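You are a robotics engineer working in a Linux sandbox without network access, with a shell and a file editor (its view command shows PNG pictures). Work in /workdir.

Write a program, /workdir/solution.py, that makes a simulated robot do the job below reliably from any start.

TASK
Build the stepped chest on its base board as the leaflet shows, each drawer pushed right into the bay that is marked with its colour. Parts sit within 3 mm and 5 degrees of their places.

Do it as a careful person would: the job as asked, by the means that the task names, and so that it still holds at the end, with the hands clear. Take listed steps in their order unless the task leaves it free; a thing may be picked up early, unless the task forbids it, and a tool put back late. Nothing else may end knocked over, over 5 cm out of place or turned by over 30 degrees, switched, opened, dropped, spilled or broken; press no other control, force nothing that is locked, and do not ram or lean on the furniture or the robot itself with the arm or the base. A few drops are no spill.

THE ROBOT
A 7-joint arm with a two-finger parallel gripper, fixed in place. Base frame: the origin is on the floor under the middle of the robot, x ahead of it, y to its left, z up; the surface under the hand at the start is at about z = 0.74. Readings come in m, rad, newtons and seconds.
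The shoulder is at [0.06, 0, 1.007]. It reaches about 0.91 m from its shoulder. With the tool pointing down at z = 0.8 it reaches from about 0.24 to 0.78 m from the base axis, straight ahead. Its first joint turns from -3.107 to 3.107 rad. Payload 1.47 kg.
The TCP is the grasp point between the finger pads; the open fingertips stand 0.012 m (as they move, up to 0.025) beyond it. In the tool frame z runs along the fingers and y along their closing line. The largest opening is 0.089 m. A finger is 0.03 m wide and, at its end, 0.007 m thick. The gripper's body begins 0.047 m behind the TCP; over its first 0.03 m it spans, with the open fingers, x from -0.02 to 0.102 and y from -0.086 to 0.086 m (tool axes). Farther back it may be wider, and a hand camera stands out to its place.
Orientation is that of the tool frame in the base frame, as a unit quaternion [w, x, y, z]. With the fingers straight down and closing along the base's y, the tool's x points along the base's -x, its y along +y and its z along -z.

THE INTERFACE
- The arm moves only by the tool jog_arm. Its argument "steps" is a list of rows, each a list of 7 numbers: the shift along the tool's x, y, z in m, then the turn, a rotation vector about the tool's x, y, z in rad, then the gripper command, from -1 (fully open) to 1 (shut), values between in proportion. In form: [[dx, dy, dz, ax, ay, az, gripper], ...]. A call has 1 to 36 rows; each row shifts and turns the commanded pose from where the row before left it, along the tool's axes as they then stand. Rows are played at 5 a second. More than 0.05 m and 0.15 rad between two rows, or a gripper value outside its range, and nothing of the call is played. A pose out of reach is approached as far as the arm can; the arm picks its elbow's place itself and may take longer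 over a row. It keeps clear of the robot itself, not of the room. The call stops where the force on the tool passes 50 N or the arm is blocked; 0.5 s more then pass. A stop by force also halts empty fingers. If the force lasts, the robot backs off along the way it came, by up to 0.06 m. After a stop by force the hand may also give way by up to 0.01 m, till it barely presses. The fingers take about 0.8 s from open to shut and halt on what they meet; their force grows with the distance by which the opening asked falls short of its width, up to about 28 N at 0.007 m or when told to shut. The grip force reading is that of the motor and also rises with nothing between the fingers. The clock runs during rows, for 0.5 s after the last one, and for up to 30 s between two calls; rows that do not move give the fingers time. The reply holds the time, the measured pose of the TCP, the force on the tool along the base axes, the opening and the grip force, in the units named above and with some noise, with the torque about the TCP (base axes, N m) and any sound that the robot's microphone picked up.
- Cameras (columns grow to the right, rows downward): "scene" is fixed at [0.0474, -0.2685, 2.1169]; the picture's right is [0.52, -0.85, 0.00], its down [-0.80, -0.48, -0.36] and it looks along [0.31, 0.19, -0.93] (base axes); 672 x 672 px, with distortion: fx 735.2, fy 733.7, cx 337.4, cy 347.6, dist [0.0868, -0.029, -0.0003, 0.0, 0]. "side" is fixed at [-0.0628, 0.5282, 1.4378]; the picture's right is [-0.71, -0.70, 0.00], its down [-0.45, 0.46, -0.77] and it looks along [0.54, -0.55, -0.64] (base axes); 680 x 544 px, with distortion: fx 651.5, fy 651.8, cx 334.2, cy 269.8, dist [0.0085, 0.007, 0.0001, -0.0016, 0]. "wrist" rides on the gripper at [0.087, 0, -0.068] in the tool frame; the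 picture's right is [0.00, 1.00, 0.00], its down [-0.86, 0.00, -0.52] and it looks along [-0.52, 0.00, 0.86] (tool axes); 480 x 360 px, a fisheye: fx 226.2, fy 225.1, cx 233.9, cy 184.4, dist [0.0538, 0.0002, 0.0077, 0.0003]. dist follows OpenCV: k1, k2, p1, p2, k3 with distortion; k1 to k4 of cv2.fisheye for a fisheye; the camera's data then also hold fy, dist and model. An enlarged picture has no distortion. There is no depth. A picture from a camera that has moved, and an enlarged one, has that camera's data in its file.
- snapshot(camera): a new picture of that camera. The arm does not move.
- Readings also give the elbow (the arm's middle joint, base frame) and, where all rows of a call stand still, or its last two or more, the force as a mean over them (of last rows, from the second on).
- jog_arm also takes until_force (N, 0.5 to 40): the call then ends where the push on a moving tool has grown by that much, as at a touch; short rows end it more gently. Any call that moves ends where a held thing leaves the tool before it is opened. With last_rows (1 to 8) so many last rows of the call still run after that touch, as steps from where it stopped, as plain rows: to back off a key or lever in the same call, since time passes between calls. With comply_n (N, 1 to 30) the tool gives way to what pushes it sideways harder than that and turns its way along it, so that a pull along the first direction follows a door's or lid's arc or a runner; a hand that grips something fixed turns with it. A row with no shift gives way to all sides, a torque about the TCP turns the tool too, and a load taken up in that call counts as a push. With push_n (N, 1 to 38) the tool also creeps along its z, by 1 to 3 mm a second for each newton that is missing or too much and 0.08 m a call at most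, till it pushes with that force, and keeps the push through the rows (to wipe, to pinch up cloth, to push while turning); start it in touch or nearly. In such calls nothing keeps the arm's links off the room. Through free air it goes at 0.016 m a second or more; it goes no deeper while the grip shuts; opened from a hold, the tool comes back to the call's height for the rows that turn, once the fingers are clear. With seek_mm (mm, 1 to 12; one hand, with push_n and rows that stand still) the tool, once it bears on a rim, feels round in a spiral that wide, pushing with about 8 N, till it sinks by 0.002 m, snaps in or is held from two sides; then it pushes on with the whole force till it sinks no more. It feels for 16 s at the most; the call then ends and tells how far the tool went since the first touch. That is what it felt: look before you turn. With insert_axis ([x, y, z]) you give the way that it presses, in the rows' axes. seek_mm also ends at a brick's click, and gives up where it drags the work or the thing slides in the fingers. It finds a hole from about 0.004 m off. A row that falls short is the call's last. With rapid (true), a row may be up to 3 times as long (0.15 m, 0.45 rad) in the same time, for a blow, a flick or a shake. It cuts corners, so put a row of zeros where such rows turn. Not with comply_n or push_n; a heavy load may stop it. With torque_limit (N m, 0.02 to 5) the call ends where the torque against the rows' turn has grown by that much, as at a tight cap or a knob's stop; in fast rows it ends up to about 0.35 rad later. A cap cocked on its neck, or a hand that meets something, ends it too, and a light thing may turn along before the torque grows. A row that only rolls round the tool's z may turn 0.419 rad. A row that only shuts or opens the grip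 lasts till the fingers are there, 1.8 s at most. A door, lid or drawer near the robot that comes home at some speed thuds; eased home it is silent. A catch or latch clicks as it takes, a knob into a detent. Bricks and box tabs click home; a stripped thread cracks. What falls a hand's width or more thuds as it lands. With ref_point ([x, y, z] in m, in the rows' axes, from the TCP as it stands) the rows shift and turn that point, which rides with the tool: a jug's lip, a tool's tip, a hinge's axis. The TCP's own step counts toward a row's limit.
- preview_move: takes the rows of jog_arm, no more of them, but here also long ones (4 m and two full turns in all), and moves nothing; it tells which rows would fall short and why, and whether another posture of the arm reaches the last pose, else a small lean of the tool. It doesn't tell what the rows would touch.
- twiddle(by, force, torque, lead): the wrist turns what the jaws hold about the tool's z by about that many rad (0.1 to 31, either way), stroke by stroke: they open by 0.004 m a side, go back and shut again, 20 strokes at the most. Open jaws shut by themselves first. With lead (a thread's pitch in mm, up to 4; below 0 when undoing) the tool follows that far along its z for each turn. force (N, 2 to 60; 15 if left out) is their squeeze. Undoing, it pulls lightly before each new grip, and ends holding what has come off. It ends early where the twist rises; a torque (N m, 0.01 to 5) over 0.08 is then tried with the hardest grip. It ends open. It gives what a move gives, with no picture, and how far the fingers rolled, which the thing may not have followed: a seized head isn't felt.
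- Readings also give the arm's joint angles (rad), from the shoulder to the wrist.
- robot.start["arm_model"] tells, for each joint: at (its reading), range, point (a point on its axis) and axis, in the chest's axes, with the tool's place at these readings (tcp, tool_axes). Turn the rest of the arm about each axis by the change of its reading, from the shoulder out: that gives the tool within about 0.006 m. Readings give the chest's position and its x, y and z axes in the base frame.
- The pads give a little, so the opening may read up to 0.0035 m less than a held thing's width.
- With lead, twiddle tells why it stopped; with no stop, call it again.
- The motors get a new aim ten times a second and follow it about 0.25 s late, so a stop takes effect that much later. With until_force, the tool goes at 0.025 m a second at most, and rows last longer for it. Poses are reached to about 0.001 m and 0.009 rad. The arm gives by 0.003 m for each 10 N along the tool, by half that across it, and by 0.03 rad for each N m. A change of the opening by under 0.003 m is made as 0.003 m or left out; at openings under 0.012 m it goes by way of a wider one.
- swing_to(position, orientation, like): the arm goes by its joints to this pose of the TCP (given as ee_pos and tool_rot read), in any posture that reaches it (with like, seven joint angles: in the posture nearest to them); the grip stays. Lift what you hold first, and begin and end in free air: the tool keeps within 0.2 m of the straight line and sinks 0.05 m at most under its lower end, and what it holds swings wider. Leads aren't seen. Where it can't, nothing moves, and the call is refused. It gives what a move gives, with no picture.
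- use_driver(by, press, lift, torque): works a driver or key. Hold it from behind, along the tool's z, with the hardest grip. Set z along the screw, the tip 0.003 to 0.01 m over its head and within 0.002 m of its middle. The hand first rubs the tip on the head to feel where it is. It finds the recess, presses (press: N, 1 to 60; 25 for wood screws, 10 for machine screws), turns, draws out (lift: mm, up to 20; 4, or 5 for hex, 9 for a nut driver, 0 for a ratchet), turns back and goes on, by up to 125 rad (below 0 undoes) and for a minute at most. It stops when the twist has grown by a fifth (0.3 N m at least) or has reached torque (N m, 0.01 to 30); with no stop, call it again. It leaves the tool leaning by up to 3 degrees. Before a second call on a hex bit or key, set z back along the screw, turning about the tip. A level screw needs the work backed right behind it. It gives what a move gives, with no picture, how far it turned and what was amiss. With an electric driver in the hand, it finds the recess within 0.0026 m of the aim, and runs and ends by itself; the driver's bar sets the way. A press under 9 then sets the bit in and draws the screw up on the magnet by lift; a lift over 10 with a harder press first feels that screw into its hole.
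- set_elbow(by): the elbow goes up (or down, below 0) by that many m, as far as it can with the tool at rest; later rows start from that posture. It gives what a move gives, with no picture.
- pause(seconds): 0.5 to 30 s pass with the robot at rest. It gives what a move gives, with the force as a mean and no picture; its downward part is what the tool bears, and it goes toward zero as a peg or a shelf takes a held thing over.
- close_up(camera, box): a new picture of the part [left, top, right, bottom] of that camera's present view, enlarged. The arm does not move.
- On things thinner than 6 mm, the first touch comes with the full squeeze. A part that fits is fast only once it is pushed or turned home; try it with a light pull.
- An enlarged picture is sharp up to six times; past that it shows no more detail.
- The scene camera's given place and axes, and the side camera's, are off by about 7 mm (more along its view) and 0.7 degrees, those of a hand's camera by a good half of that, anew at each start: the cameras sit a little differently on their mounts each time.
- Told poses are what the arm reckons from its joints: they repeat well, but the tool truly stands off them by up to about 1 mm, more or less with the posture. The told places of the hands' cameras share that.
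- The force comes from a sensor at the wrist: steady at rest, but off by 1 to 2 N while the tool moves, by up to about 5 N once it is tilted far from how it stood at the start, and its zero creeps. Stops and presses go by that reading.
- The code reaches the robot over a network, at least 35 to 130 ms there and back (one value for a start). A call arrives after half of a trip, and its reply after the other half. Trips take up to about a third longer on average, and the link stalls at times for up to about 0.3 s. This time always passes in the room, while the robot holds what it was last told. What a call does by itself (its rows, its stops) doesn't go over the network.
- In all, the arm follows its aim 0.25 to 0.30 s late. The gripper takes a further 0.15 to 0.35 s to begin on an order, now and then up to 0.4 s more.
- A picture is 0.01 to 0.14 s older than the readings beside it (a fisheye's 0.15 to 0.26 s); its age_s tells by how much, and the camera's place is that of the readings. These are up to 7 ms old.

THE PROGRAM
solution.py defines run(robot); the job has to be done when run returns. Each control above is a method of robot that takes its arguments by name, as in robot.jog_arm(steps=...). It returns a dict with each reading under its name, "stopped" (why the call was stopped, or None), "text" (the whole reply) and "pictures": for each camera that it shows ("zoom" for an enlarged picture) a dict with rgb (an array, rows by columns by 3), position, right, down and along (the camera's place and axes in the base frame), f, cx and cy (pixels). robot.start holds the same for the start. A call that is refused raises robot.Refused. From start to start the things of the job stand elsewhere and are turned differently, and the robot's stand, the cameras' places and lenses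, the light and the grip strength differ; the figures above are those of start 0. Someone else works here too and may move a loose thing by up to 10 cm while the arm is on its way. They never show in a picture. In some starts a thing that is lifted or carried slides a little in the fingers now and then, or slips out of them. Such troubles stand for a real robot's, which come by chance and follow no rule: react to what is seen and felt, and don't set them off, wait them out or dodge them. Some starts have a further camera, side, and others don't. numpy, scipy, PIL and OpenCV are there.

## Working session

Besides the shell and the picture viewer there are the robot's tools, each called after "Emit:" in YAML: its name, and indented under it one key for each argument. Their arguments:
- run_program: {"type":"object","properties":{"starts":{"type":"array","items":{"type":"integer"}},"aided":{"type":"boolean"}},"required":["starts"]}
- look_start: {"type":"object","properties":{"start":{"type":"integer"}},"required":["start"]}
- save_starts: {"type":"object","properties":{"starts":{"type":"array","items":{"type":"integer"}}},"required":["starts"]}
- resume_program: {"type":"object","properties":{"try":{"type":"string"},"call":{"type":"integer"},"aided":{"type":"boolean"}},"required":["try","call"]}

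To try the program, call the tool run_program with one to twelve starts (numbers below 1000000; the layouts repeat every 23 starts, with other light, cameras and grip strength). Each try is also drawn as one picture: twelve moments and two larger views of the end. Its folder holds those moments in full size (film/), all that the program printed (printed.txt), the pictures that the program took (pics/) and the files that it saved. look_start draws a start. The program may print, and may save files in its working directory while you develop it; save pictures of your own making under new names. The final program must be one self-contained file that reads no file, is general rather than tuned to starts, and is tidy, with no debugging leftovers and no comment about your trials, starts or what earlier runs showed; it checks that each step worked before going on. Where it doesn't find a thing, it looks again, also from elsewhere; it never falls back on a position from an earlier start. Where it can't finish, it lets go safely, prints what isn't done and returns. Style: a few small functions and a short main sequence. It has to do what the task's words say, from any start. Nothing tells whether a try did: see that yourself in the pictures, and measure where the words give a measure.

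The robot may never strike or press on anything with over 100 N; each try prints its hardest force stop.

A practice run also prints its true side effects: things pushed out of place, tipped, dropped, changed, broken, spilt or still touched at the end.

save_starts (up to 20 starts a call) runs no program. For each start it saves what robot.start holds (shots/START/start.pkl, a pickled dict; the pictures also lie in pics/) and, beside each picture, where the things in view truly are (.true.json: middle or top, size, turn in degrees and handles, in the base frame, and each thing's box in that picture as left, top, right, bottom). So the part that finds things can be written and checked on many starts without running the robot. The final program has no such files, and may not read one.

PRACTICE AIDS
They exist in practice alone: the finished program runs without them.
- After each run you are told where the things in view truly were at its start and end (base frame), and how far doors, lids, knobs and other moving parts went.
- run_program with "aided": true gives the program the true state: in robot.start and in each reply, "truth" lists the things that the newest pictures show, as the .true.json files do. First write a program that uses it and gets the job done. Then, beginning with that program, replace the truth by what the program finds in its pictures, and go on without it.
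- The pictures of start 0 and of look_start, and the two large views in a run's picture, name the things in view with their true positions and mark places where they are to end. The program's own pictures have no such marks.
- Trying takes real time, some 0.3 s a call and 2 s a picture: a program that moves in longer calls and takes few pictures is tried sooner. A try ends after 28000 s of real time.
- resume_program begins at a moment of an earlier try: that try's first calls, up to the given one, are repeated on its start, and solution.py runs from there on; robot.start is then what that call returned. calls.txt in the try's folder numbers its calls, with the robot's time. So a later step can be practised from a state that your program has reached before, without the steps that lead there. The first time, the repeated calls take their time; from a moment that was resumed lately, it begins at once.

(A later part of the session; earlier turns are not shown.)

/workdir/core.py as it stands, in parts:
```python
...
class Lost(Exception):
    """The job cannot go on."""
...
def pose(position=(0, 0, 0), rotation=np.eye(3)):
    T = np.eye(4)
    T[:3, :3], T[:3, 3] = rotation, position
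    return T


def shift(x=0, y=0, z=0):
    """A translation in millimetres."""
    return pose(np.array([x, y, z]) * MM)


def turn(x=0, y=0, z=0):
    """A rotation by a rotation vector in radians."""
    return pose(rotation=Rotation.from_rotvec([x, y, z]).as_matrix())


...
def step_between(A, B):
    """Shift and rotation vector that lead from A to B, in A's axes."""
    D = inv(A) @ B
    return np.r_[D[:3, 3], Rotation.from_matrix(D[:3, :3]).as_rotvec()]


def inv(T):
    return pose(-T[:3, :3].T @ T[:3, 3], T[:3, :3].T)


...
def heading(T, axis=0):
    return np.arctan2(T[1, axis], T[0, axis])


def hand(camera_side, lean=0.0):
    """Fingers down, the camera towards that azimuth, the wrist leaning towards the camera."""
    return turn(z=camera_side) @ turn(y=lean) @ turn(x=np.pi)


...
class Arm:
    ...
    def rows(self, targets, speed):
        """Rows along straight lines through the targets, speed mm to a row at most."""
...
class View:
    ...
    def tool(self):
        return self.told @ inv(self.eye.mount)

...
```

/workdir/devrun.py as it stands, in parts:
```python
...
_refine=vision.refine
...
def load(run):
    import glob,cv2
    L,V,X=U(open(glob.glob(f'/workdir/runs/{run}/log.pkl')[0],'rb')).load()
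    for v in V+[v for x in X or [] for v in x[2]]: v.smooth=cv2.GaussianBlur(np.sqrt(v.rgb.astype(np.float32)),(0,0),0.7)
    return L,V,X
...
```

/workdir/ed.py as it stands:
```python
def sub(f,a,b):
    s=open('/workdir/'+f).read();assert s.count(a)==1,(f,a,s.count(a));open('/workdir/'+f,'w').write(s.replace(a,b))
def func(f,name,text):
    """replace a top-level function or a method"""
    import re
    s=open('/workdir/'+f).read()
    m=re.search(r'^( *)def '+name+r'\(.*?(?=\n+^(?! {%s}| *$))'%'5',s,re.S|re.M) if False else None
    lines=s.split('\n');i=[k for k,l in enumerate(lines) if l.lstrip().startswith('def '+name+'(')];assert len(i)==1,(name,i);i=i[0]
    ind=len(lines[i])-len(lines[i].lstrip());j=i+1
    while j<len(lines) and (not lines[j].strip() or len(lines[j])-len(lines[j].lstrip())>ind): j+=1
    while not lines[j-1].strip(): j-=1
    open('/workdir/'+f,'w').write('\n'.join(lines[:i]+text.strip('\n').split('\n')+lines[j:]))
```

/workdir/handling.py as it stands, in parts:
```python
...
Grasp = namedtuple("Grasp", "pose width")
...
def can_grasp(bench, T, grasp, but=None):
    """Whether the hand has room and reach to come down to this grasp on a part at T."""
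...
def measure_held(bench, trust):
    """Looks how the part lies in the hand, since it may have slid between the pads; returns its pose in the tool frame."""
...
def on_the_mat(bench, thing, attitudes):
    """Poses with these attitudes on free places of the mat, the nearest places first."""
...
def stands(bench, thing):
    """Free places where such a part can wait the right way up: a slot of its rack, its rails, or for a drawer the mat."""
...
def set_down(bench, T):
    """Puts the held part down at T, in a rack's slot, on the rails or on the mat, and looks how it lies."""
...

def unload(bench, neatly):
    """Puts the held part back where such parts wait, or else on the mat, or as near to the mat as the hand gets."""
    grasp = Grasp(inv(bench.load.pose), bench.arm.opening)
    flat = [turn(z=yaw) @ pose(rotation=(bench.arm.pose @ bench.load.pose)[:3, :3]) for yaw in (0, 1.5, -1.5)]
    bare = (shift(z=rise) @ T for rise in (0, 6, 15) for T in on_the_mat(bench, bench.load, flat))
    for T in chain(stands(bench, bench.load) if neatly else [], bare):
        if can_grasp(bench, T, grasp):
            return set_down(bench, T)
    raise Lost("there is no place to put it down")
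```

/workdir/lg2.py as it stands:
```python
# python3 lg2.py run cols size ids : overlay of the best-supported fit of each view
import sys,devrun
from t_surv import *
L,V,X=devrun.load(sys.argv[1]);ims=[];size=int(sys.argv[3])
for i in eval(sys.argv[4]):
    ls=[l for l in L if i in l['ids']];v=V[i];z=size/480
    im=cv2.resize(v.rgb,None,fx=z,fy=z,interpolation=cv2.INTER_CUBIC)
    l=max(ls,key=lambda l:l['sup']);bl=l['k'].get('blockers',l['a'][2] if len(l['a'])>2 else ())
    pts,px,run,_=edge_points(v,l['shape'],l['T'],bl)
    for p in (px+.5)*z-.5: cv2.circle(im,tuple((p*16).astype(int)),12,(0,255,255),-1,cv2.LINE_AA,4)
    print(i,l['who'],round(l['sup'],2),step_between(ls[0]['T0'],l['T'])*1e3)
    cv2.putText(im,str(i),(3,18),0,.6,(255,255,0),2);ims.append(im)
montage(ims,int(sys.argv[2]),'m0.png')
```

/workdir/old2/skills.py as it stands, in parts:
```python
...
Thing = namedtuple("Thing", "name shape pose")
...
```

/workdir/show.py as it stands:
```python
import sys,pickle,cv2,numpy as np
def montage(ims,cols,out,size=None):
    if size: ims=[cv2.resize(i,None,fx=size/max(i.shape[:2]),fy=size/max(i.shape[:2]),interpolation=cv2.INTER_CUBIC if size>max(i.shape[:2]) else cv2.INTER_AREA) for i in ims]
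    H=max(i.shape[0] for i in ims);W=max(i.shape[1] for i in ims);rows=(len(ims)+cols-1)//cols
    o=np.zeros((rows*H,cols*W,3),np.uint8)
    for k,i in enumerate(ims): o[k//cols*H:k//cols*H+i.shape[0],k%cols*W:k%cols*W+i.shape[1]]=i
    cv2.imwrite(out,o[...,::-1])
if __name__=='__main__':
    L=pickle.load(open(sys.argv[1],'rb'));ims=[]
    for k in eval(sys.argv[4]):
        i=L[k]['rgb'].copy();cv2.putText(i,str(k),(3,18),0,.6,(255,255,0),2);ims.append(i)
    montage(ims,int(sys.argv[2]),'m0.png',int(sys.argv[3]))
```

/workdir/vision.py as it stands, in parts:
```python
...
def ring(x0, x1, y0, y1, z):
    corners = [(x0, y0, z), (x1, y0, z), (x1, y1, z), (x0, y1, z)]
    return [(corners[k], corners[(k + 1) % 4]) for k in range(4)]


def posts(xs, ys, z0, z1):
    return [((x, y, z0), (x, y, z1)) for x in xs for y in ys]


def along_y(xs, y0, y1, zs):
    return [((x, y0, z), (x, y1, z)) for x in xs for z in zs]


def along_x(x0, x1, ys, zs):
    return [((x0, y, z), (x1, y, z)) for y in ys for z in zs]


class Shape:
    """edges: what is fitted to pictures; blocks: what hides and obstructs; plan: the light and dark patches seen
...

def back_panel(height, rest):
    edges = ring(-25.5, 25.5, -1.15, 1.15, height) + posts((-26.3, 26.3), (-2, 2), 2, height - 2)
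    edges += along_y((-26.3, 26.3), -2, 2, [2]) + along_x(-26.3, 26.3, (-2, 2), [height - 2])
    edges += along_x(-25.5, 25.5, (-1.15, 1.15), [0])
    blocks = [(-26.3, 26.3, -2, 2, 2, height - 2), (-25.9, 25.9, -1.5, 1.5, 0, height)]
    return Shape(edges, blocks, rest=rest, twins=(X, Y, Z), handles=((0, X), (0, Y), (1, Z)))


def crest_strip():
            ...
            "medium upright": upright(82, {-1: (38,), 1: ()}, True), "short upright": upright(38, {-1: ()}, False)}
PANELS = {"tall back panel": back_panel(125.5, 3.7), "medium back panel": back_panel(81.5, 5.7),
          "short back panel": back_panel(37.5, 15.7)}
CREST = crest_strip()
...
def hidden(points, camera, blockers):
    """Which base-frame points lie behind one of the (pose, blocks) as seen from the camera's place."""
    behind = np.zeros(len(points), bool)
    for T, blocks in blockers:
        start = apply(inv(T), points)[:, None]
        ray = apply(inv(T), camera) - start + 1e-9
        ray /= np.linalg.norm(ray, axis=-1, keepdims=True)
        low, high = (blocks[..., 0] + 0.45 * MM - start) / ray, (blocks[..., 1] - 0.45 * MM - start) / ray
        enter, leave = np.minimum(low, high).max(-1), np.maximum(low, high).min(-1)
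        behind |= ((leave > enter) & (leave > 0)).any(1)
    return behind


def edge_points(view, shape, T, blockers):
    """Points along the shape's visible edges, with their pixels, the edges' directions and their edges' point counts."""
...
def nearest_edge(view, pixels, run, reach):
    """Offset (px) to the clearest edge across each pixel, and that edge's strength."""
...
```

```bash
cd /workdir; sed -n '/^9[4-9] /p;/^10[0-3] /p;/^12[7-9] /p;/^1[3-6][0-9] /p' runs/035_start10/trace.txt | grep -v 'settle/dropping' | cut -c1-175; python3 - <<'E'
import devrun
from t_surv import *
L,V,X=devrun.load('035_start10')
print(sorted({(l['ids'][0],l['who']) for l in L if l['who'] in('fitted','measure_guides')}))
E
```

```text
94 jog_arm take/grip/set_opening p[ 434.2 -276.1  763.9] q0.31 0.59 -0.95 2.21 0.78 0.72 2.48 w57.6 F[-0.5 -0.1  0.2]  
95 jog_arm grip/press/glide p[ 434.1 -275.9  761.8] q0.31 0.59 -0.94 2.21 0.78 0.71 2.48 w57.6 F[-0.6 -0.2  0. ]  
96 jog_arm take/grip/set_opening p[ 434.3 -276.3  762.3] q0.31 0.59 -0.94 2.21 0.78 0.71 2.48 w52.8 F[-0.6 -1.   2.3]  
97 jog_arm take/grip/dropping p[ 434.1 -276.3  791.9] q0.38 0.53 -1.03 2.22 0.69 0.76 2.53 w52.8 F[-0.5  0.1  0.3]  
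98 would fall short: row 9 (row 9: joint 7 at its end (1 is at the shoulder); short by 0.005 m and 0.052 rad; another posture of the arm reaches the last pose)
100 jog_arm insert/carry/dropping p[ 385.9 -281.6  775.9] q0.66 1.66 -1.65 2.27 1.59 1.69 3.06 w52.8 F[-0.5 -0.2  0. ]  
102 jog_arm insert/carry/dropping p[ 384.1 -282.1  783.1] q0.65 1.65 -1.66 2.27 1.58 1.70 3.05 w52.8 F[-0.5 -0.2  0.1]  
128 swing_to grip/travel/swing p[ 384.  -249.6 1069.9] q0.84 -0.74 -1.05 1.95 -0.62 1.61 1.42 w60.8 F[-0.8  0.   0.3]  
129 jog_arm grip/travel/dropping p[ 381.7 -249.5  919.3] q0.70 -0.63 -1.07 2.50 -1.15 1.15 1.82 w64.8 F[-0.3 -1.   0.3]  
130 jog_arm grip/travel/dropping p[ 384.9 -249.7  819. ] q0.94 0.16 -1.36 2.62 -1.42 0.56 2.41 w64.8 F[-0.2 -1.1  0.4]  
132 jog_arm take/grip/dropping p[ 383.9 -249.5  797.7] q0.82 0.33 -1.24 2.61 -1.39 0.43 2.46 w64.8 F[-0.3 -1.1  0.6]  
133 jog_arm fit_panel/take/grip p[ 382.5 -249.6  768. ] q0.72 0.50 -1.14 2.57 -1.43 0.30 2.60 w64.8 F[-0.3 -1.1  0.3]  
134 jog_arm take/grip/set_opening p[ 382.6 -249.6  768.1] q0.72 0.50 -1.14 2.57 -1.43 0.30 2.60 w58.0 F[-0.3 -1.2  0.3]  
135 jog_arm grip/press/glide p[ 382.4 -249.6  766.2] q0.71 0.51 -1.13 2.57 -1.44 0.30 2.61 w58.0 F[-0.4 -1.   0.7] stopped in row 5: the force on the tool changed by as much a
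136 jog_arm take/grip/set_opening p[ 382.4 -249.6  766.6] q0.72 0.51 -1.14 2.57 -1.44 0.30 2.62 w52.8 F[-0.5 -0.8  4.2]  
137 jog_arm take/grip/dropping p[ 382.2 -250.1  796.3] q0.82 0.33 -1.24 2.61 -1.40 0.42 2.48 w52.8 F[-0.4 -1.3  0.5]  
139 jog_arm insert/carry/dropping p[ 555.3 -270.2  821.1] q-0.22 0.37 -0.35 2.19 1.85 0.48 0.95 w52.8 F[-1.  -0.9  0.3]  
142 jog_arm insert/line_up/dropping p[ 587.1 -269.4  821.3] q-0.18 0.44 -0.33 2.08 1.70 0.42 1.15 w52.8 F[-1.1 -0.6  0.3]  
143 jog_arm insert/line_up/settle p[ 586.3 -270.3  813.9] q-0.19 0.46 -0.33 2.07 1.72 0.42 1.12 w52.8 F[-0.8 -0.5  0.3]  
146 jog_arm insert/line_up/dropping p[ 556.8 -269.8  825.4] q-0.20 0.36 -0.34 2.17 1.71 0.43 1.09 w52.8 F[-0.9 -0.8  0.6]  
148 jog_arm insert/line_up/dropping p[ 584.9 -270.2  816.5] q-0.21 0.44 -0.32 2.10 1.90 0.47 0.93 w52.8 F[-1.  -0.9  0.1]  
149 jog_arm insert/line_up/settle p[ 584.7 -269.8  809.1] q-0.21 0.46 -0.32 2.09 1.93 0.47 0.90 w52.8 F[-1.  -0.7  0.5]  
155 jog_arm insert/line_up/dropping p[ 554.  -269.7  820.7] q-0.23 0.37 -0.34 2.19 1.90 0.49 0.89 w52.8 F[-0.8 -0.6  0.4]  
157 jog_arm insert/line_up/dropping p[ 580.2 -270.9  813.1] q-0.26 0.45 -0.34 2.16 2.15 0.67 0.65 w52.8 F[-0.9 -0.9  0.6]  
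158 jog_arm insert/line_up/settle p[ 580.  -270.3  804.6] q-0.26 0.47 -0.34 2.16 2.17 0.68 0.64 w52.8 F[-0.9 -0.8  0.3]  
162 jog_arm insert/press/glide p[ 580.4 -269.5  802.6] q-0.27 0.48 -0.33 2.16 2.18 0.69 0.62 w52.8 F[-1.8 -0.8  1. ] stopped in row 6: the force on the tool changed by as much
163 jog_arm set_down/insert/glide p[ 580.3 -269.4  811.1] q-0.26 0.45 -0.33 2.16 2.16 0.67 0.64 w52.8 F[-1.1 -0.8  0.2]  
164 jog_arm set_down/insert/dropping p[ 551.  -269.6  817.3] q-0.28 0.38 -0.35 2.26 2.13 0.70 0.62 w52.8 F[-0.8 -0.6  0. ]  
[(7, 'fitted'), (8, 'fitted'), (15, 'fitted'), (16, 'fitted'), (23, 'fitted'), (24, 'measure_guides'), (25, 'fitted'), (26, 'fitted'), (27, 'fitted'), (28, 'fitted'), (29, 'fitted'), (30, 'measure_guides')]
```

```bash
cd /workdir && python3 lg2.py 035_start10 4 400 '[23,24,25,26,27,28,29,30]'
```

```text
23 fitted 1.0 [ 0.   0.6  2.8 64.1 -6.9 -1.7]
24 measure_guides 0.22 [ 0.  0.  0. -0.  0. -0.]
25 fitted 1.0 [ 0.1  0.3 -3.1 -7.5 -4.6  0.3]
26 fitted 1.0 [ 0.1  0.2 -2.6 12.6 -2.6 -0.1]
27 fitted 1.0 [  -0.1   -3.1    0.4 -151.5    4.8    1.7]
28 fitted 0.98 [ -0.1  -1.8   0.6 -59.9   6.2   0.6]
29 fitted 0.94 [ -0.   -3.3   0.1 -69.5  -0.5   0.9]
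30 measure_guides 1.0 [ 0.   0.1  0.5 -0.1  0.  -0. ]
```

View /workdir/m0.png

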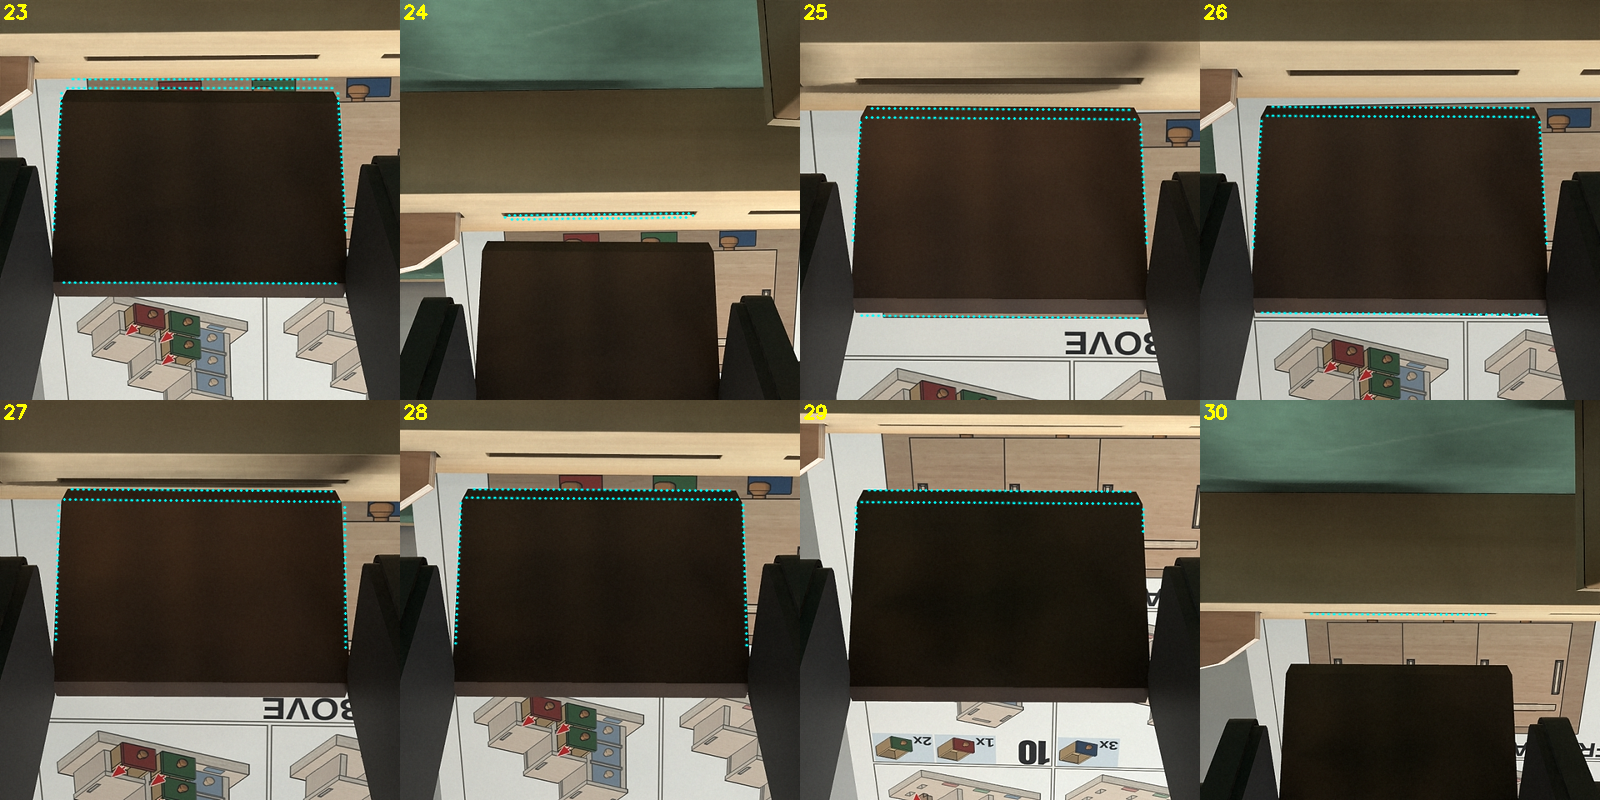

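```bash
cd /workdir && python3 - <<'E'
from ed import *
sub('vision.py','''        ray /= np.linalg.norm(ray, axis=-1, keepdims=True)
        low, high''','''        low, high''')
sub('vision.py','behind |= ((leave > enter) & (leave > 0)).any(1)','behind |= ((leave > enter) & (leave > 0) & (enter < 1)).any(1)')
func('handling.py','unload','''
def unload(bench, neatly):
    """Puts the held part back where such parts wait, or else on the mat: as it is held now, or with the hand straight."""
    arm, held = bench.arm, bench.load.pose
    attitudes = [[turn(z=yaw) @ pose(rotation=(T @ held)[:3, :3]) for yaw in (0, 1.5, -1.5)]
                 for T in (arm.pose, hand(heading(arm.pose, 1) + np.pi / 2))]
    bare = (shift(z=rise) @ T for rise, some in product((0, 6, 15), attitudes) for T in on_the_mat(bench, bench.load, some))
    for T in chain(stands(bench, bench.load) if neatly else [], bare):
        if can_grasp(bench, T, Grasp(inv(held), arm.opening)):
            return set_down(bench, T)
    raise Lost("there is no place to put it down")
''')
E
cat t27.py
```

```text
import sys,time,devrun
from t_surv import *
from skills import *
rf=devrun._refine
def new(view,shape,held,solids,trust=0.08):
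    closing, downward = abs(held[1, :3]) > 0.7, abs((view.tool @ held)[2, :3]) > 0.5
    pivot = np.clip(apply(inv(held), [0, 0, 15 * MM]), shape.corners.min(0), shape.corners.max(0))
    pads = pose(apply(held, pivot))
    def fitted(T, play, reaches):
        spread = np.r_[np.where(closing, 0.5, play), np.where(closing, 10 * play, 6+3*(play>1)*play)]
        return rf([view], shape, T, spread, reaches, solids, pivot)
    T, support = fitted(view.tool@held, 0.6, (1.5, 1, 0.7, 0.5, 0.5))
    s0=support
    for slides,sags,tilts in (((0,),(0,5),(-.15,-.075,0,.075,.15)),((-12,-6,0,6,12),(-4,2,8),(-.15,-.05,.05,.15)),((-6,0,6),(0,6),(-.55,-.45,-.35,-.25,.25,.35,.45,.55))):
        rough=sorted((fitted(view.tool@pads@shift(x,0,z)@turn(y=t)@inv(pads)@held,4,(4,3,2,1.2)) for x,z,t in product(slides,sags,tilts)),key=lambda f:-f[1])
        slid=max((fitted(P,2,(1.5,1,.7,.5,.5)) for P,_ in rough[:4]),key=lambda f:f[1])
        if slid[1]>support+trust: T,support=slid
        if support>0.87: break
    return T,support,s0
ims=[]
for run in sys.argv[1:]:
    L,V,X=devrun.load(run)
    for i in sorted({l['ids'][0] for l in L if l['who']=='fitted'}):
        ls=[l for l in L if l['ids']==[i]];l=ls[0];v=V[i];held=inv(v.tool)@l['T0']
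        old=max(ls,key=lambda m:m['sup']-(0 if m is l else .08))
        t=time.time();T,s,s0=new(v,l['shape'],held,l['a'][2]);t=time.time()-t
        d=np.linalg.norm(apply(T,l['shape'].corners)-apply(old['T'],l['shape'].corners),axis=1).max()*1e3
        if d>0.8 or s<0.8:
            print(run,i,l['shape'].size.round(),f"first {s0:.2f} old {old['sup']:.2f} new {s:.2f} d {d:.1f} t {t:.1f}",step_between(l['T0'],T)*1e3)
            im=v.rgb.copy();pts,px,_,_=edge_points(v,l['shape'],T,l['a'][2])
            for p in px: cv2.circle(im,tuple((p*16).astype(int)),12,(0,255,255),-1,cv2.LINE_AA,4)
            cv2.putText(im,f'{run[-2:]} {i}',(3,18),0,.6,(255,255,0),2);ims.append(im)
import pickle;pickle.dump(ims,open('/tmp/ims%s.pkl'%sys.argv[1][-1],'wb'))
```

```bash
cd /workdir && cat > t30.py <<'E'
# python3 t30.py run ids : offline measure_held on logged views, each starting from the first one's prior
import sys,devrun,types
from t_surv import *
import handling
from skills import *
L,V,X=devrun.load(sys.argv[1]);ims=[];held=None
for i in eval(sys.argv[2]):
    l=[l for l in L if l['ids']==[i] and l['who']=='fitted'][0];v=V[i]
    if held is None or len(sys.argv)>3: held=inv(v.tool)@l['T0']
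    b=types.SimpleNamespace(load=Thing('x',l['shape'],held),eye=types.SimpleNamespace(look=lambda *a:v),arm=types.SimpleNamespace(pose=v.tool),solids=lambda:l['a'][2])
    print(i,end=' ');held=handling.measure_held(b,0.06);print(step_between(b.load.pose,held)*1e3)
    im=v.rgb.copy();pts,px,_,_=edge_points(v,l['shape'],v.tool@held,l['a'][2])
    for p in px: cv2.circle(im,tuple((p*16).astype(int)),12,(0,255,255),-1,cv2.LINE_AA,4)
    cv2.putText(im,f'{i}',(3,18),0,.6,(255,255,0),2);ims.append(im)
montage(ims,3,'m0.png')
E
python3 t30.py 035_start10 '[23,25,26,27,28,29]'
```

```text
23 held 0.74 SLID 0.88 [   0.1   -2.9    0.3 -138.7  -10.    -0.2] [   0.1   -2.9    0.3 -138.7  -10.    -0.2]
25 held 0.88 [-0.   0.1 -0.   0.  -0.4  0. ]
26 held 0.85 [-0.   0.  -0.  -0.  -0.1 -0. ]
27 held 0.86 [ 0.  -0.   0.1 -0.  -0.3  0.1]
28 held 0.82 [ 0.   0.  -0.   0.  -0.2  0.1]
29 held 0.82 [-0.   0.1  0.   0.  -0.1  0.1]
```

View /workdir/m0.png

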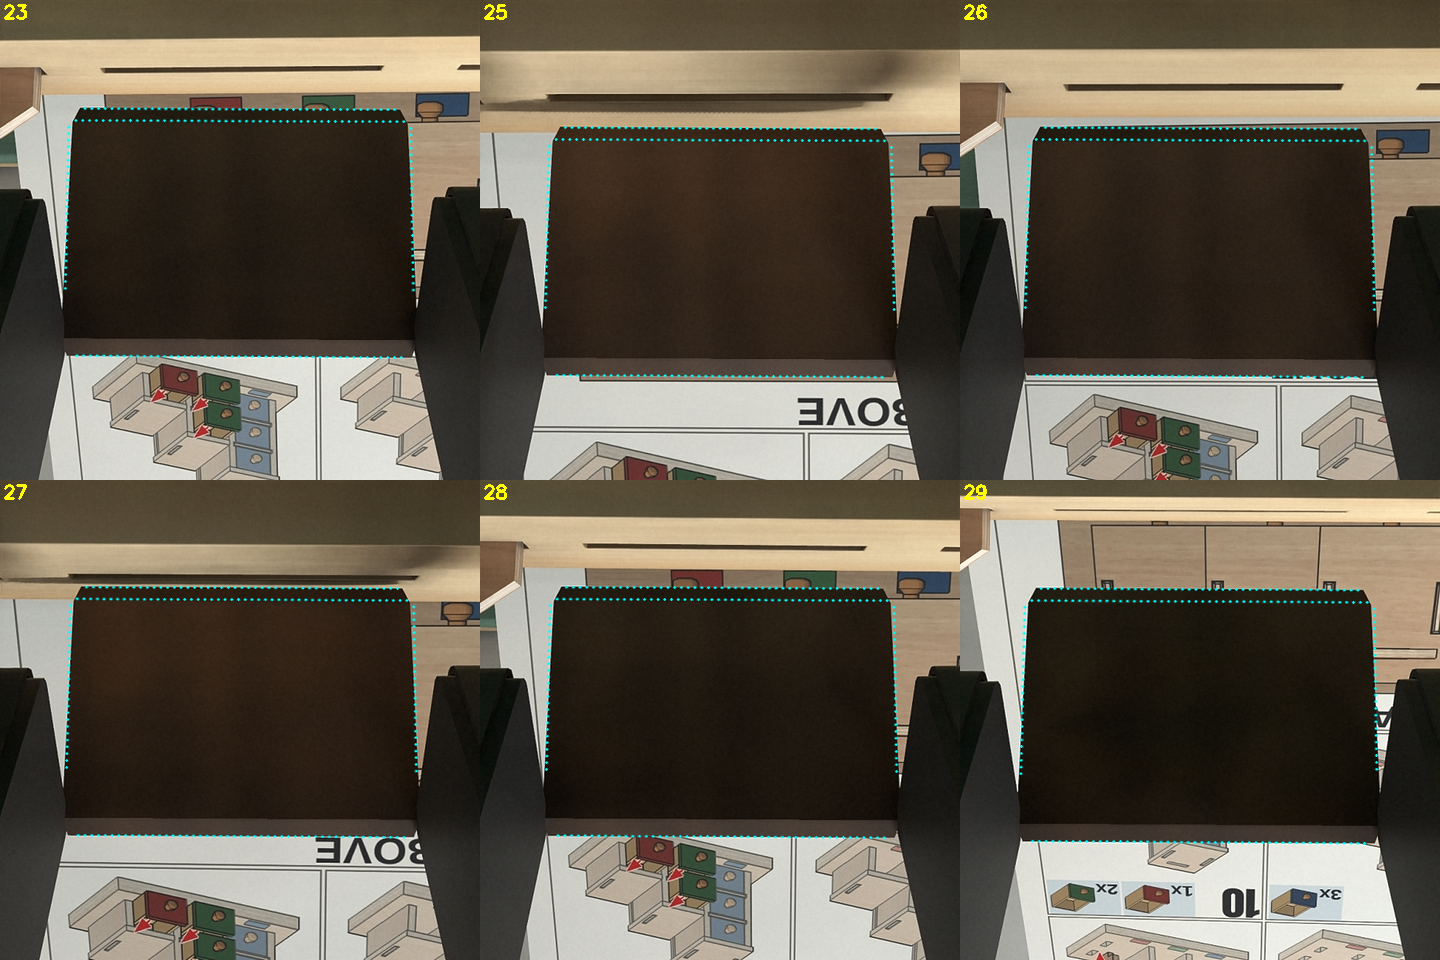

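```bash
cd /workdir && python3 - <<'E'
from ed import *
sub('vision.py','along_x(-26.3, 26.3, (-2, 2), [height - 2])','along_x(-26.3, 26.3, (-2, 2), (2, height - 2))')
E
python3 t30.py 035_start10 '[23,25,26,27,28,29]'; python3 - <<'E'
import devrun
from t_surv import *
L,V,X=devrun.load('035_start10')
l=[l for l in L if l['ids']==[23]][0];v=V[23];im=cv2.resize(v.rgb,None,fx=2,fy=2,interpolation=cv2.INTER_CUBIC)
im=np.uint8(255*(im/255)**0.6)
pts,px,_,_=edge_points(v,l['shape'],l['T0'],l['a'][2])
for p in (px+.5)*2-.5: cv2.circle(im,tuple((p*16).astype(int)),16,(0,255,255),-1,cv2.LINE_AA,4)
montage([im],1,'m1.png');print(inv(v.tool)@l['T0']*1e3, v.opening)
E
```

```text
23 held 0.62 SLID 0.78 [   0.1   -3.1    0.3 -147.1  -10.3   -0.2] SLID 0.86 [  0.1   2.3   0.8 128.4 -10.    0.8] [  0.1   2.3   0.8 128.4 -10.    0.8]
25 held 0.86 [ 0.   0.  -0.  -0.1 -0.8  0.3]
26 held 0.81 [ 0.   0.  -0.  -0.  -0.2  0.2]
27 held 0.80 [-0.   0.   0.   0.  -0.6  0.1]
28 held 0.85 [ 0.  -0.  -0.   0.   0.3  0.1]
29 held 0.83 [-0.   0.1 -0.  -0.3 -0.2  0.1]
[[    0.2   703.1   710.9   -15.5]
 [-1000.     -0.1     0.3    -0. ]
 [    0.3  -710.9   703.1    17.5]
 [    0.      0.      0.   1000. ]] 52.8
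```

View /workdir/m1.png

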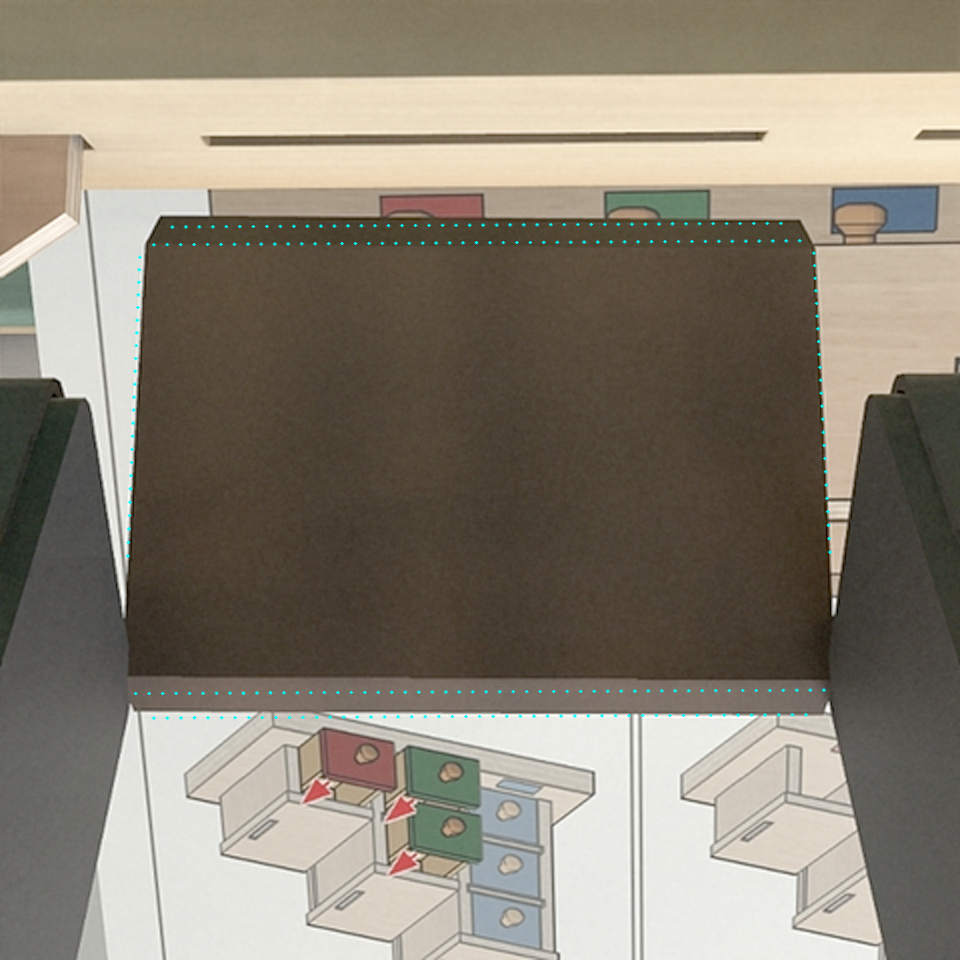

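```bash
cd /workdir && cat > t31.py <<'E'
import devrun
from t_surv import *
L,V,X=devrun.load('035_start10')
l=[l for l in L if l['ids']==[23]][0];held=inv(V[23].tool)@l['T0']
def panel(height,c,d,w=26.3):
    edges = ring(-w+d, w-d, -2+d, 2-d, height) + posts((-w, w), (-2, 2), c, height - c)
    edges += along_x(-w, w, (-2, 2), (c,height - c))+along_x(-w+d, w-d, (-2+d, 2-d), [0])
    return Shape(edges,[(-w, w, -2, 2, c, height - c), (-w+.4, w-.4, -1.5, 1.5, 0, height)])
for h in (37.5,38):
  for c in (2,2.4,2.7,3):
    for d in (.85,1,1.2):
        s=panel(h,c,d);o=[]
        for i in (23,25,27):
            v=V[i];T,sup=devrun._refine([v],s,v.tool@held,(1,1,1,10,10,10),(1.5,1,.7,.5,.5))
            pts,px,run,cnt=edge_points(v,s,T,[]);off,st,_=nearest_edge(v,px,run,np.full(len(px),5.))
            o.append(f"{sup:.2f} rms {np.sqrt(np.average(np.minimum(off**2,9),weights=np.minimum(st,.5)))/6.5:.3f}")
        print(h,c,d,o,step_between(v.tool@held,T)*1e3)
E
python3 t31.py
```

```text
37.5 2 0.85 ['0.67 rms 0.322', '0.69 rms 0.290', '0.64 rms 0.319'] [-0.  -0.2  0.3  0.2 -1.9 -0.3]
37.5 2 1 ['0.66 rms 0.318', '0.63 rms 0.311', '0.64 rms 0.314'] [-0.  -0.1  0.3  0.1 -1.8 -0.3]
37.5 2 1.2 ['0.65 rms 0.314', '0.64 rms 0.305', '0.64 rms 0.308'] [ 0.  -0.1  0.3  0.1 -2.  -0.2]
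37.5 2.4 0.85 ['0.85 rms 0.226', '0.87 rms 0.235', '0.87 rms 0.225'] [-0.  -0.2  0.4  0.5 -1.6 -0.1]
37.5 2.4 1 ['0.85 rms 0.217', '0.88 rms 0.227', '0.87 rms 0.217'] [-0.  -0.2  0.4  0.5 -1.8 -0.1]
37.5 2.4 1.2 ['0.88 rms 0.204', '0.89 rms 0.214', '0.88 rms 0.203'] [-0.  -0.2  0.4  0.5 -2.2 -0.1]
37.5 2.7 0.85 ['0.93 rms 0.196', '0.93 rms 0.193', '0.92 rms 0.198'] [ 0.  -0.   0.3 -0.1 -2.9 -0.4]
37.5 2.7 1 ['0.93 rms 0.186', '0.93 rms 0.186', '0.93 rms 0.186'] [ 0.  -0.   0.3 -0.1 -3.  -0.3]
37.5 2.7 1.2 ['0.94 rms 0.169', '0.93 rms 0.170', '0.95 rms 0.171'] [ 0.  -0.   0.4 -0.1 -3.4 -0.2]
37.5 3 0.85 ['0.74 rms 0.293', '0.72 rms 0.290', '0.72 rms 0.303'] [-0.  -0.1  0.3 -0.2 -1.  -0.3]
37.5 3 1 ['0.75 rms 0.290', '0.74 rms 0.284', '0.72 rms 0.296'] [-0.  -0.1  0.3 -0.2 -1.1 -0.3]
37.5 3 1.2 ['0.76 rms 0.284', '0.75 rms 0.280', '0.74 rms 0.291'] [-0.  -0.1  0.3 -0.1 -1.6 -0.2]
38 2 0.85 ['0.69 rms 0.222', '0.72 rms 0.214', '0.68 rms 0.271'] [ 0.1 -0.3  0.2  0.8 -5.2  0.2]
38 2 1 ['0.69 rms 0.226', '0.71 rms 0.217', '0.68 rms 0.272'] [ 0.  -0.3  0.2  0.8 -4.9  0.2]
38 2 1.2 ['0.69 rms 0.232', '0.71 rms 0.224', '0.69 rms 0.275'] [ 0.  -0.3  0.2  0.8 -4.4  0.1]
38 2.4 0.85 ['0.76 rms 0.255', '0.77 rms 0.260', '0.79 rms 0.259'] [ 0.  -0.3  0.3  0.9 -4.3  0.2]
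38 2.4 1 ['0.76 rms 0.255', '0.77 rms 0.260', '0.79 rms 0.258'] [ 0.  -0.3  0.3  1.  -4.2  0.1]
38 2.4 1.2 ['0.78 rms 0.258', '0.77 rms 0.262', '0.78 rms 0.261'] [ 0.  -0.3  0.3  1.1 -3.6 -0. ]
38 2.7 0.85 ['1.00 rms 0.108', '1.00 rms 0.107', '0.99 rms 0.104'] [ 0.1 -0.4  0.2  0.9 -6.3  0.1]
38 2.7 1 ['1.00 rms 0.107', '1.00 rms 0.104', '0.99 rms 0.106'] [ 0.1 -0.4  0.2  0.9 -6.1  0.1]
38 2.7 1.2 ['1.00 rms 0.112', '1.00 rms 0.109', '0.99 rms 0.110'] [ 0.1 -0.4  0.2  1.  -5.7  0.1]
38 3 0.85 ['0.95 rms 0.161', '0.96 rms 0.182', '0.98 rms 0.172'] [ 0.1 -0.2  0.2  0.5 -5.   0.4]
38 3 1 ['0.95 rms 0.166', '0.96 rms 0.209', '0.98 rms 0.176'] [ 0.  -0.2  0.2  0.5 -4.5  0.3]
38 3 1.2 ['0.95 rms 0.171', '0.96 rms 0.231', '0.98 rms 0.180'] [ 0.  -0.2  0.2  0.4 -3.6  0.3]
```

```bash
cd /workdir && sed -i -e 's/for h in (37.5,38):/for h in (37.7,37.85,38,38.2):/' -e 's/for c in (2,2.4,2.7,3):/for c in (2.6,2.8):/' -e 's/for d in (.85,1,1.2):/for d in (26.1,26.3):/' -e 's/s=panel(h,c,d)/s=panel(h,c,1,d)/' t31.py && python3 t31.py; grep -h -A12 'short back panel' shots/0/pics/*side.true.json | tr -d ' \n' | cut -c1-300; echo; python3 - <<'E'
import json,glob
for f in glob.glob('/workdir/shots/0/pics/*scene.true.json'):
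    d=json.load(open(f))
    for t in (d if isinstance(d,list) else d.get('things',d.values())):
        if 'panel' in str(t) or 'crest' in str(t): print(str(t)[:230])
E
```

```text
37.7 2.6 26.1 ['0.99 rms 0.135', '1.00 rms 0.134', '0.98 rms 0.133'] [ 0.   0.3  0.3 -0.5 -4.8  0. ]
37.7 2.6 26.3 ['1.00 rms 0.121', '1.00 rms 0.129', '1.00 rms 0.120'] [ 0.1 -0.2  0.3  0.6 -5.1  0. ]
37.7 2.8 26.1 ['1.00 rms 0.081', '1.00 rms 0.082', '0.99 rms 0.093'] [ 0.1  0.4  0.3 -1.3 -6.7  0.5]
37.7 2.8 26.3 ['1.00 rms 0.141', '0.99 rms 0.140', '1.00 rms 0.144'] [ 0.  -0.1  0.3 -0.1 -4.1  0.1]
37.85 2.6 26.1 ['0.94 rms 0.174', '0.95 rms 0.174', '0.94 rms 0.173'] [-0.   0.2  0.3 -0.3 -4.2 -0.1]
37.85 2.6 26.3 ['0.99 rms 0.128', '1.00 rms 0.127', '0.98 rms 0.127'] [ 0.  -0.3  0.3  0.9 -5.1  0. ]
37.85 2.8 26.1 ['1.00 rms 0.091', '1.00 rms 0.088', '0.99 rms 0.100'] [ 0.1  0.3  0.2 -1.  -6.7  0.5]
37.85 2.8 26.3 ['1.00 rms 0.087', '1.00 rms 0.089', '1.00 rms 0.093'] [ 0.1 -0.2  0.2  0.  -6.4  0.4]
38 2.6 26.1 ['0.85 rms 0.218', '0.75 rms 0.307', '0.88 rms 0.227'] [-0.1  0.2  0.3 -0.2 -2.5 -0.3]
38 2.6 26.3 ['0.94 rms 0.165', '0.95 rms 0.167', '0.94 rms 0.163'] [ 0.  -0.3  0.3  1.2 -5.1  0. ]
38 2.8 26.1 ['0.99 rms 0.142', '1.00 rms 0.227', '0.99 rms 0.142'] [-0.   0.2  0.2 -0.5 -4.3  0.1]
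38 2.8 26.3 ['1.00 rms 0.078', '1.00 rms 0.077', '1.00 rms 0.082'] [ 0.1 -0.3  0.2  0.5 -7.   0.5]
38.2 2.6 26.1 ['0.75 rms 0.269', '0.78 rms 0.203', '0.83 rms 0.277'] [-0.1  0.2  0.3 -0.1 -3.2 -0.2]
38.2 2.6 26.3 ['0.84 rms 0.227', '0.82 rms 0.308', '0.86 rms 0.235'] [-0.  -0.4  0.2  1.3 -3.  -0.4]
38.2 2.8 26.1 ['0.88 rms 0.215', '0.82 rms 0.268', '0.90 rms 0.223'] [-0.1  0.1  0.1 -0.2 -1.5 -0.1]
38.2 2.8 26.3 ['0.99 rms 0.141', '1.00 rms 0.236', '0.98 rms 0.147'] [ 0.  -0.4  0.1  1.  -4.5  0. ]
{"time_s":0.0,"things":[{"name":"tallendupright","centre":[0.686,0.182,0.819],"size":[0.009,0.09,0.146],"yaw":-61.0,"tilt":0,"foot_top_z":[0.746,0.892],"box":[96,219,169,294]},{"name":"tallinnerupright","centre":[0.736,0.093,0.819],"size":[0.013,0.09,0.146],"yaw":-61.0,"tilt":0,"foot_top_z":[0.746,0

{'name': 'tall back panel', 'centre': [0.648, -0.281, 0.807], 'size': [0.053, 0.004, 0.126], 'yaw': -90.0, 'tilt': 0, 'foot_top_z': [0.744, 0.869], 'box': [487, 328, 525, 363]}
{'name': 'medium back panel', 'centre': [0.648, -0.212, 0.787], 'size': [0.053, 0.004, 0.082], 'yaw': -90.0, 'tilt': 0, 'foot_top_z': [0.746, 0.827], 'box': [455, 319, 486, 345]}
{'name': 'short back panel', 'centre': [0.647, -0.351, 0.775], 'size': [0.053, 0.004, 0.038], 'yaw': -90.0, 'tilt': 0, 'foot_top_z': [0.756, 0.793], 'box': [519, 362, 548, 380]}
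{'name': 'crest strip', 'centre': [0.647, -0.421, 0.77], 'size': [0.06, 0.006, 0.03], 'yaw': -90.0, 'tilt': 0, 'foot_top_z': [0.755, 0.785], 'box': [551, 381, 582, 401]}
```

```bash
cd /workdir && python3 - <<'E'
from ed import *
func('vision.py','back_panel','''
def back_panel(height, rest):
    low, high = 2.8, height - 2.8
    edges = ring(-25.2, 25.2, -1, 1, height) + ring(-25.2, 25.2, -1, 1, 0) + posts((-26.2, 26.2), (-2, 2), low, high)
    edges += ring(-26.2, 26.2, -2, 2, low) + ring(-26.2, 26.2, -2, 2, high)
    blocks = [(-26.2, 26.2, -2, 2, low, high), (-25.6, 25.6, -1.4, 1.4, 0, height)]
    return Shape(edges, blocks, rest=rest, twins=(X, Y, Z), handles=((0, X), (0, Y), (1, Z)))
''')
sub('vision.py','back_panel(125.5, 3.7)','back_panel(125.7, 3.7)')
sub('vision.py','back_panel(81.5, 5.7)','back_panel(81.7, 5.7)')
sub('vision.py','back_panel(37.5, 15.7)','back_panel(37.7, 15.7)')
E
cat > t32.py <<'E'
# compares the first (tight) fit of logged panel views under the present model with the logged one
import sys,devrun
from t_surv import *
for run in sys.argv[1:]:
    L,V,X=devrun.load(run);seen=set();rows={}
    for l in L:
        if l['shape'] in PANELS.values() and l['who'] in('fitted','in_place','<genexpr>') and len(l['ids'])==1 and (l['ids'][0],l['who']) not in seen:
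            seen.add((l['ids'][0],l['who']))
            l=max((m for m in L if m['ids']==l['ids'] and m['who']==l['who']),key=lambda m:m['sup']-.06*(m is not l))
            T,s=devrun._refine([V[l['ids'][0]]],l['shape'],l['T0'],*l['a'],**l['k']);rows.setdefault(l['who'],[]).append(f"{l['sup']:.2f}>{s:.2f}")
    for k,r in rows.items(): print(run,k,' '.join(r))
E
python3 t32.py 033_start23 033_start28 033_start29 033_start7
```

```text
033_start23 <genexpr> 0.67>0.65 0.43>0.56 0.66>0.53 0.78>0.65 0.67>0.58 0.67>0.56
033_start23 fitted 0.93>0.94 0.96>0.81 0.90>0.86 0.96>0.82 0.97>0.95 0.89>0.76 0.89>0.79 0.97>0.77 0.97>0.87 0.95>0.90 0.92>0.70
033_start23 in_place 0.60>0.58 0.46>0.56 0.34>0.42 0.63>0.67 0.78>0.87
033_start28 <genexpr> 0.73>0.74 0.82>0.72 0.80>0.74
033_start28 fitted 0.93>0.90 0.92>0.81 0.95>0.90 0.92>0.80 0.97>0.87 0.97>0.71
033_start28 in_place 0.99>0.94 0.97>0.94 0.95>0.85
033_start29 <genexpr> 0.72>0.68 0.87>0.75 0.81>0.69
033_start29 fitted 0.87>0.93 0.87>0.81 0.94>0.90 0.94>0.88 0.97>0.74 0.90>0.89 0.92>0.80 0.98>0.94 0.90>0.78
033_start29 in_place 0.87>0.82 0.90>0.92 0.64>0.81
033_start7 <genexpr> 0.84>0.64 0.63>0.67 0.76>0.70
033_start7 fitted 0.96>0.88 0.90>0.79 0.97>0.91 0.96>0.77 0.99>0.83 0.94>0.73 0.97>0.87 0.94>0.65 0.95>0.68 0.94>0.70 0.95>0.74
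033_start7 in_place 0.75>0.78 0.96>0.94 0.88>0.89
```

```bash
cd /workdir && python3 - <<'E'
from ed import *
func('vision.py','back_panel','''
def back_panel(height, rest):
    low, high = 2.8, height - 2.8
    edges = ring(-25.2, 25.2, -1, 1, height) + posts((-26.2, 26.2), (-2, 2), low, high) + along_y((-26.2, 26.2), -2, 2, [low])
    edges += along_x(-26.2, 26.2, (-2, 2), (low, high)) + along_x(-25.2, 25.2, (-1, 1), [0])
    blocks = [(-26.2, 26.2, -2, 2, low, high), (-25.6, 25.6, -1.4, 1.4, 0, height)]
    return Shape(edges, blocks, rest=rest, twins=(X, Y, Z), handles=((0, X), (0, Y), (1, Z)))
''')
E
python3 t32.py 033_start23 033_start28 033_start29 033_start7; python3 t30.py 035_start10 '[23,25,26,27,28,29]'
```

```text
033_start23 <genexpr> 0.67>0.61 0.43>0.56 0.66>0.53 0.78>0.71 0.67>0.59 0.67>0.60
033_start23 fitted 0.93>0.94 0.96>0.80 0.90>0.93 0.96>0.89 0.97>0.95 0.89>0.84 0.89>0.74 0.97>0.87 0.97>0.95 0.95>0.94 0.92>0.82
033_start23 in_place 0.60>0.58 0.46>0.56 0.34>0.42 0.63>0.67 0.78>0.87
033_start28 <genexpr> 0.73>0.76 0.82>0.70 0.80>0.76
033_start28 fitted 0.93>0.94 0.92>0.89 0.95>0.93 0.92>0.84 0.97>0.90 0.97>0.94
033_start28 in_place 0.99>0.99 0.97>0.94 0.95>0.85
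033_start29 <genexpr> 0.72>0.72 0.87>0.82 0.81>0.64
033_start29 fitted 0.87>0.94 0.87>0.83 0.94>0.93 0.94>0.92 0.97>0.80 0.90>0.83 0.92>0.83 0.98>0.85 0.90>0.84
033_start29 in_place 0.87>0.87 0.90>0.92 0.64>0.81
033_start7 <genexpr> 0.84>0.72 0.63>0.66 0.76>0.71
033_start7 fitted 0.96>0.96 0.90>0.84 0.97>0.94 0.96>0.87 0.99>0.93 0.94>0.83 0.97>0.95 0.94>0.76 0.95>0.80 0.94>0.81 0.95>0.88
033_start7 in_place 0.75>0.80 0.96>0.94 0.88>0.89
23 held 1.00 [-0.1  0.1  0.2 -0.3 -2.9 -0.1]
25 held 1.00 [ 0.   0.1 -0.  -0.2 -2.5  0. ]
26 held 0.96 [ 0.   0.1  0.  -0.2 -1.8  0.1]
27 held 1.00 [ 0.1 -0.   0.1 -0.2 -1.3  0.2]
28 held 0.98 [-0.   0.  -0.  -0.2 -0.7  0. ]
29 held 0.94 [-0.   0.1 -0.  -0.3 -0.4 -0. ]
```

```bash
cd /workdir && cat > t33.py <<'E'
import sys,devrun
from t_surv import *
def panel(height,c,d,dx,inner=True,w=26.2):
    edges = ring(-w+dx, w-dx, -2+d, 2-d, height) + posts((-w, w), (-2, 2), c, height - c)+along_y((-w,w),-2,2,[c])
    edges += along_x(-w, w, (-2, 2), (c,height - c))+along_x(-w+dx, w-dx, (-2+d, 2-d), [0])
    return Shape(edges,[(-w, w, -2, 2, c, height - c), (-w+dx/2, w-dx/2, -2+d/2, 2-d/2, 0, height)])
S=[]
for run in ('033_start23','033_start28','033_start29','033_start7','033_start27'):
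    L,V,X=devrun.load(run);seen=set()
    for l in L:
        if l['shape'] in PANELS.values() and l['who'] in('fitted','in_place','<genexpr>') and len(l['ids'])==1 and (l['ids'][0],l['who']) not in seen:
            seen.add((l['ids'][0],l['who']))
            l=max((m for m in L if m['ids']==l['ids'] and m['who']==l['who']),key=lambda m:m['sup']-.06*(m is not l));S.append((l,V[l['ids'][0]]))
for c,d,dx in [(2,.85,.8),(2.8,.7,.7),(2.8,.85,.85),(2.8,1,1),(2.8,1.2,1.2),(2.8,1.4,1.4),(2.8,.85,1.2)]:
    r={}
    for l,v in S:
        sh=panel(l['shape'].size[2],c,d,dx);T=l['T0'];a=l['a']
        if l['who']=='fitted': T,_=devrun._refine([v],sh,T,np.r_[2,.5,2,8,20,8],(2,1.5,1),*a[2:])
        r.setdefault(l['who'],[]).append(devrun._refine([v],sh,T,*a,**l['k'])[1])
    print(c,d,dx,{k:(round(np.mean(x),3),round(min(x),2)) for k,x in r.items()})
E
python3 t33.py
```

```text
2 0.85 0.8 {'<genexpr>': (np.float64(0.7), 0.06), 'fitted': (np.float64(0.924), 0.61), 'in_place': (np.float64(0.804), 0.48)}
2.8 0.7 0.7 {'<genexpr>': (np.float64(0.69), 0.06), 'fitted': (np.float64(0.929), 0.74), 'in_place': (np.float64(0.765), 0.64)}
2.8 0.85 0.85 {'<genexpr>': (np.float64(0.676), 0.06), 'fitted': (np.float64(0.926), 0.76), 'in_place': (np.float64(0.801), 0.48)}
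2.8 1 1 {'<genexpr>': (np.float64(0.661), 0.06), 'fitted': (np.float64(0.91), 0.69), 'in_place': (np.float64(0.786), 0.42)}
2.8 1.2 1.2 {'<genexpr>': (np.float64(0.621), 0.06), 'fitted': (np.float64(0.868), 0.71), 'in_place': (np.float64(0.7), 0.44)}
2.8 1.4 1.4 {'<genexpr>': (np.float64(0.552), 0.08), 'fitted': (np.float64(0.798), 0.56), 'in_place': (np.float64(0.683), 0.5)}
2.8 0.85 1.2 {'<genexpr>': (np.float64(0.664), 0.06), 'fitted': (np.float64(0.926), 0.72), 'in_place': (np.float64(0.792), 0.44)}
```

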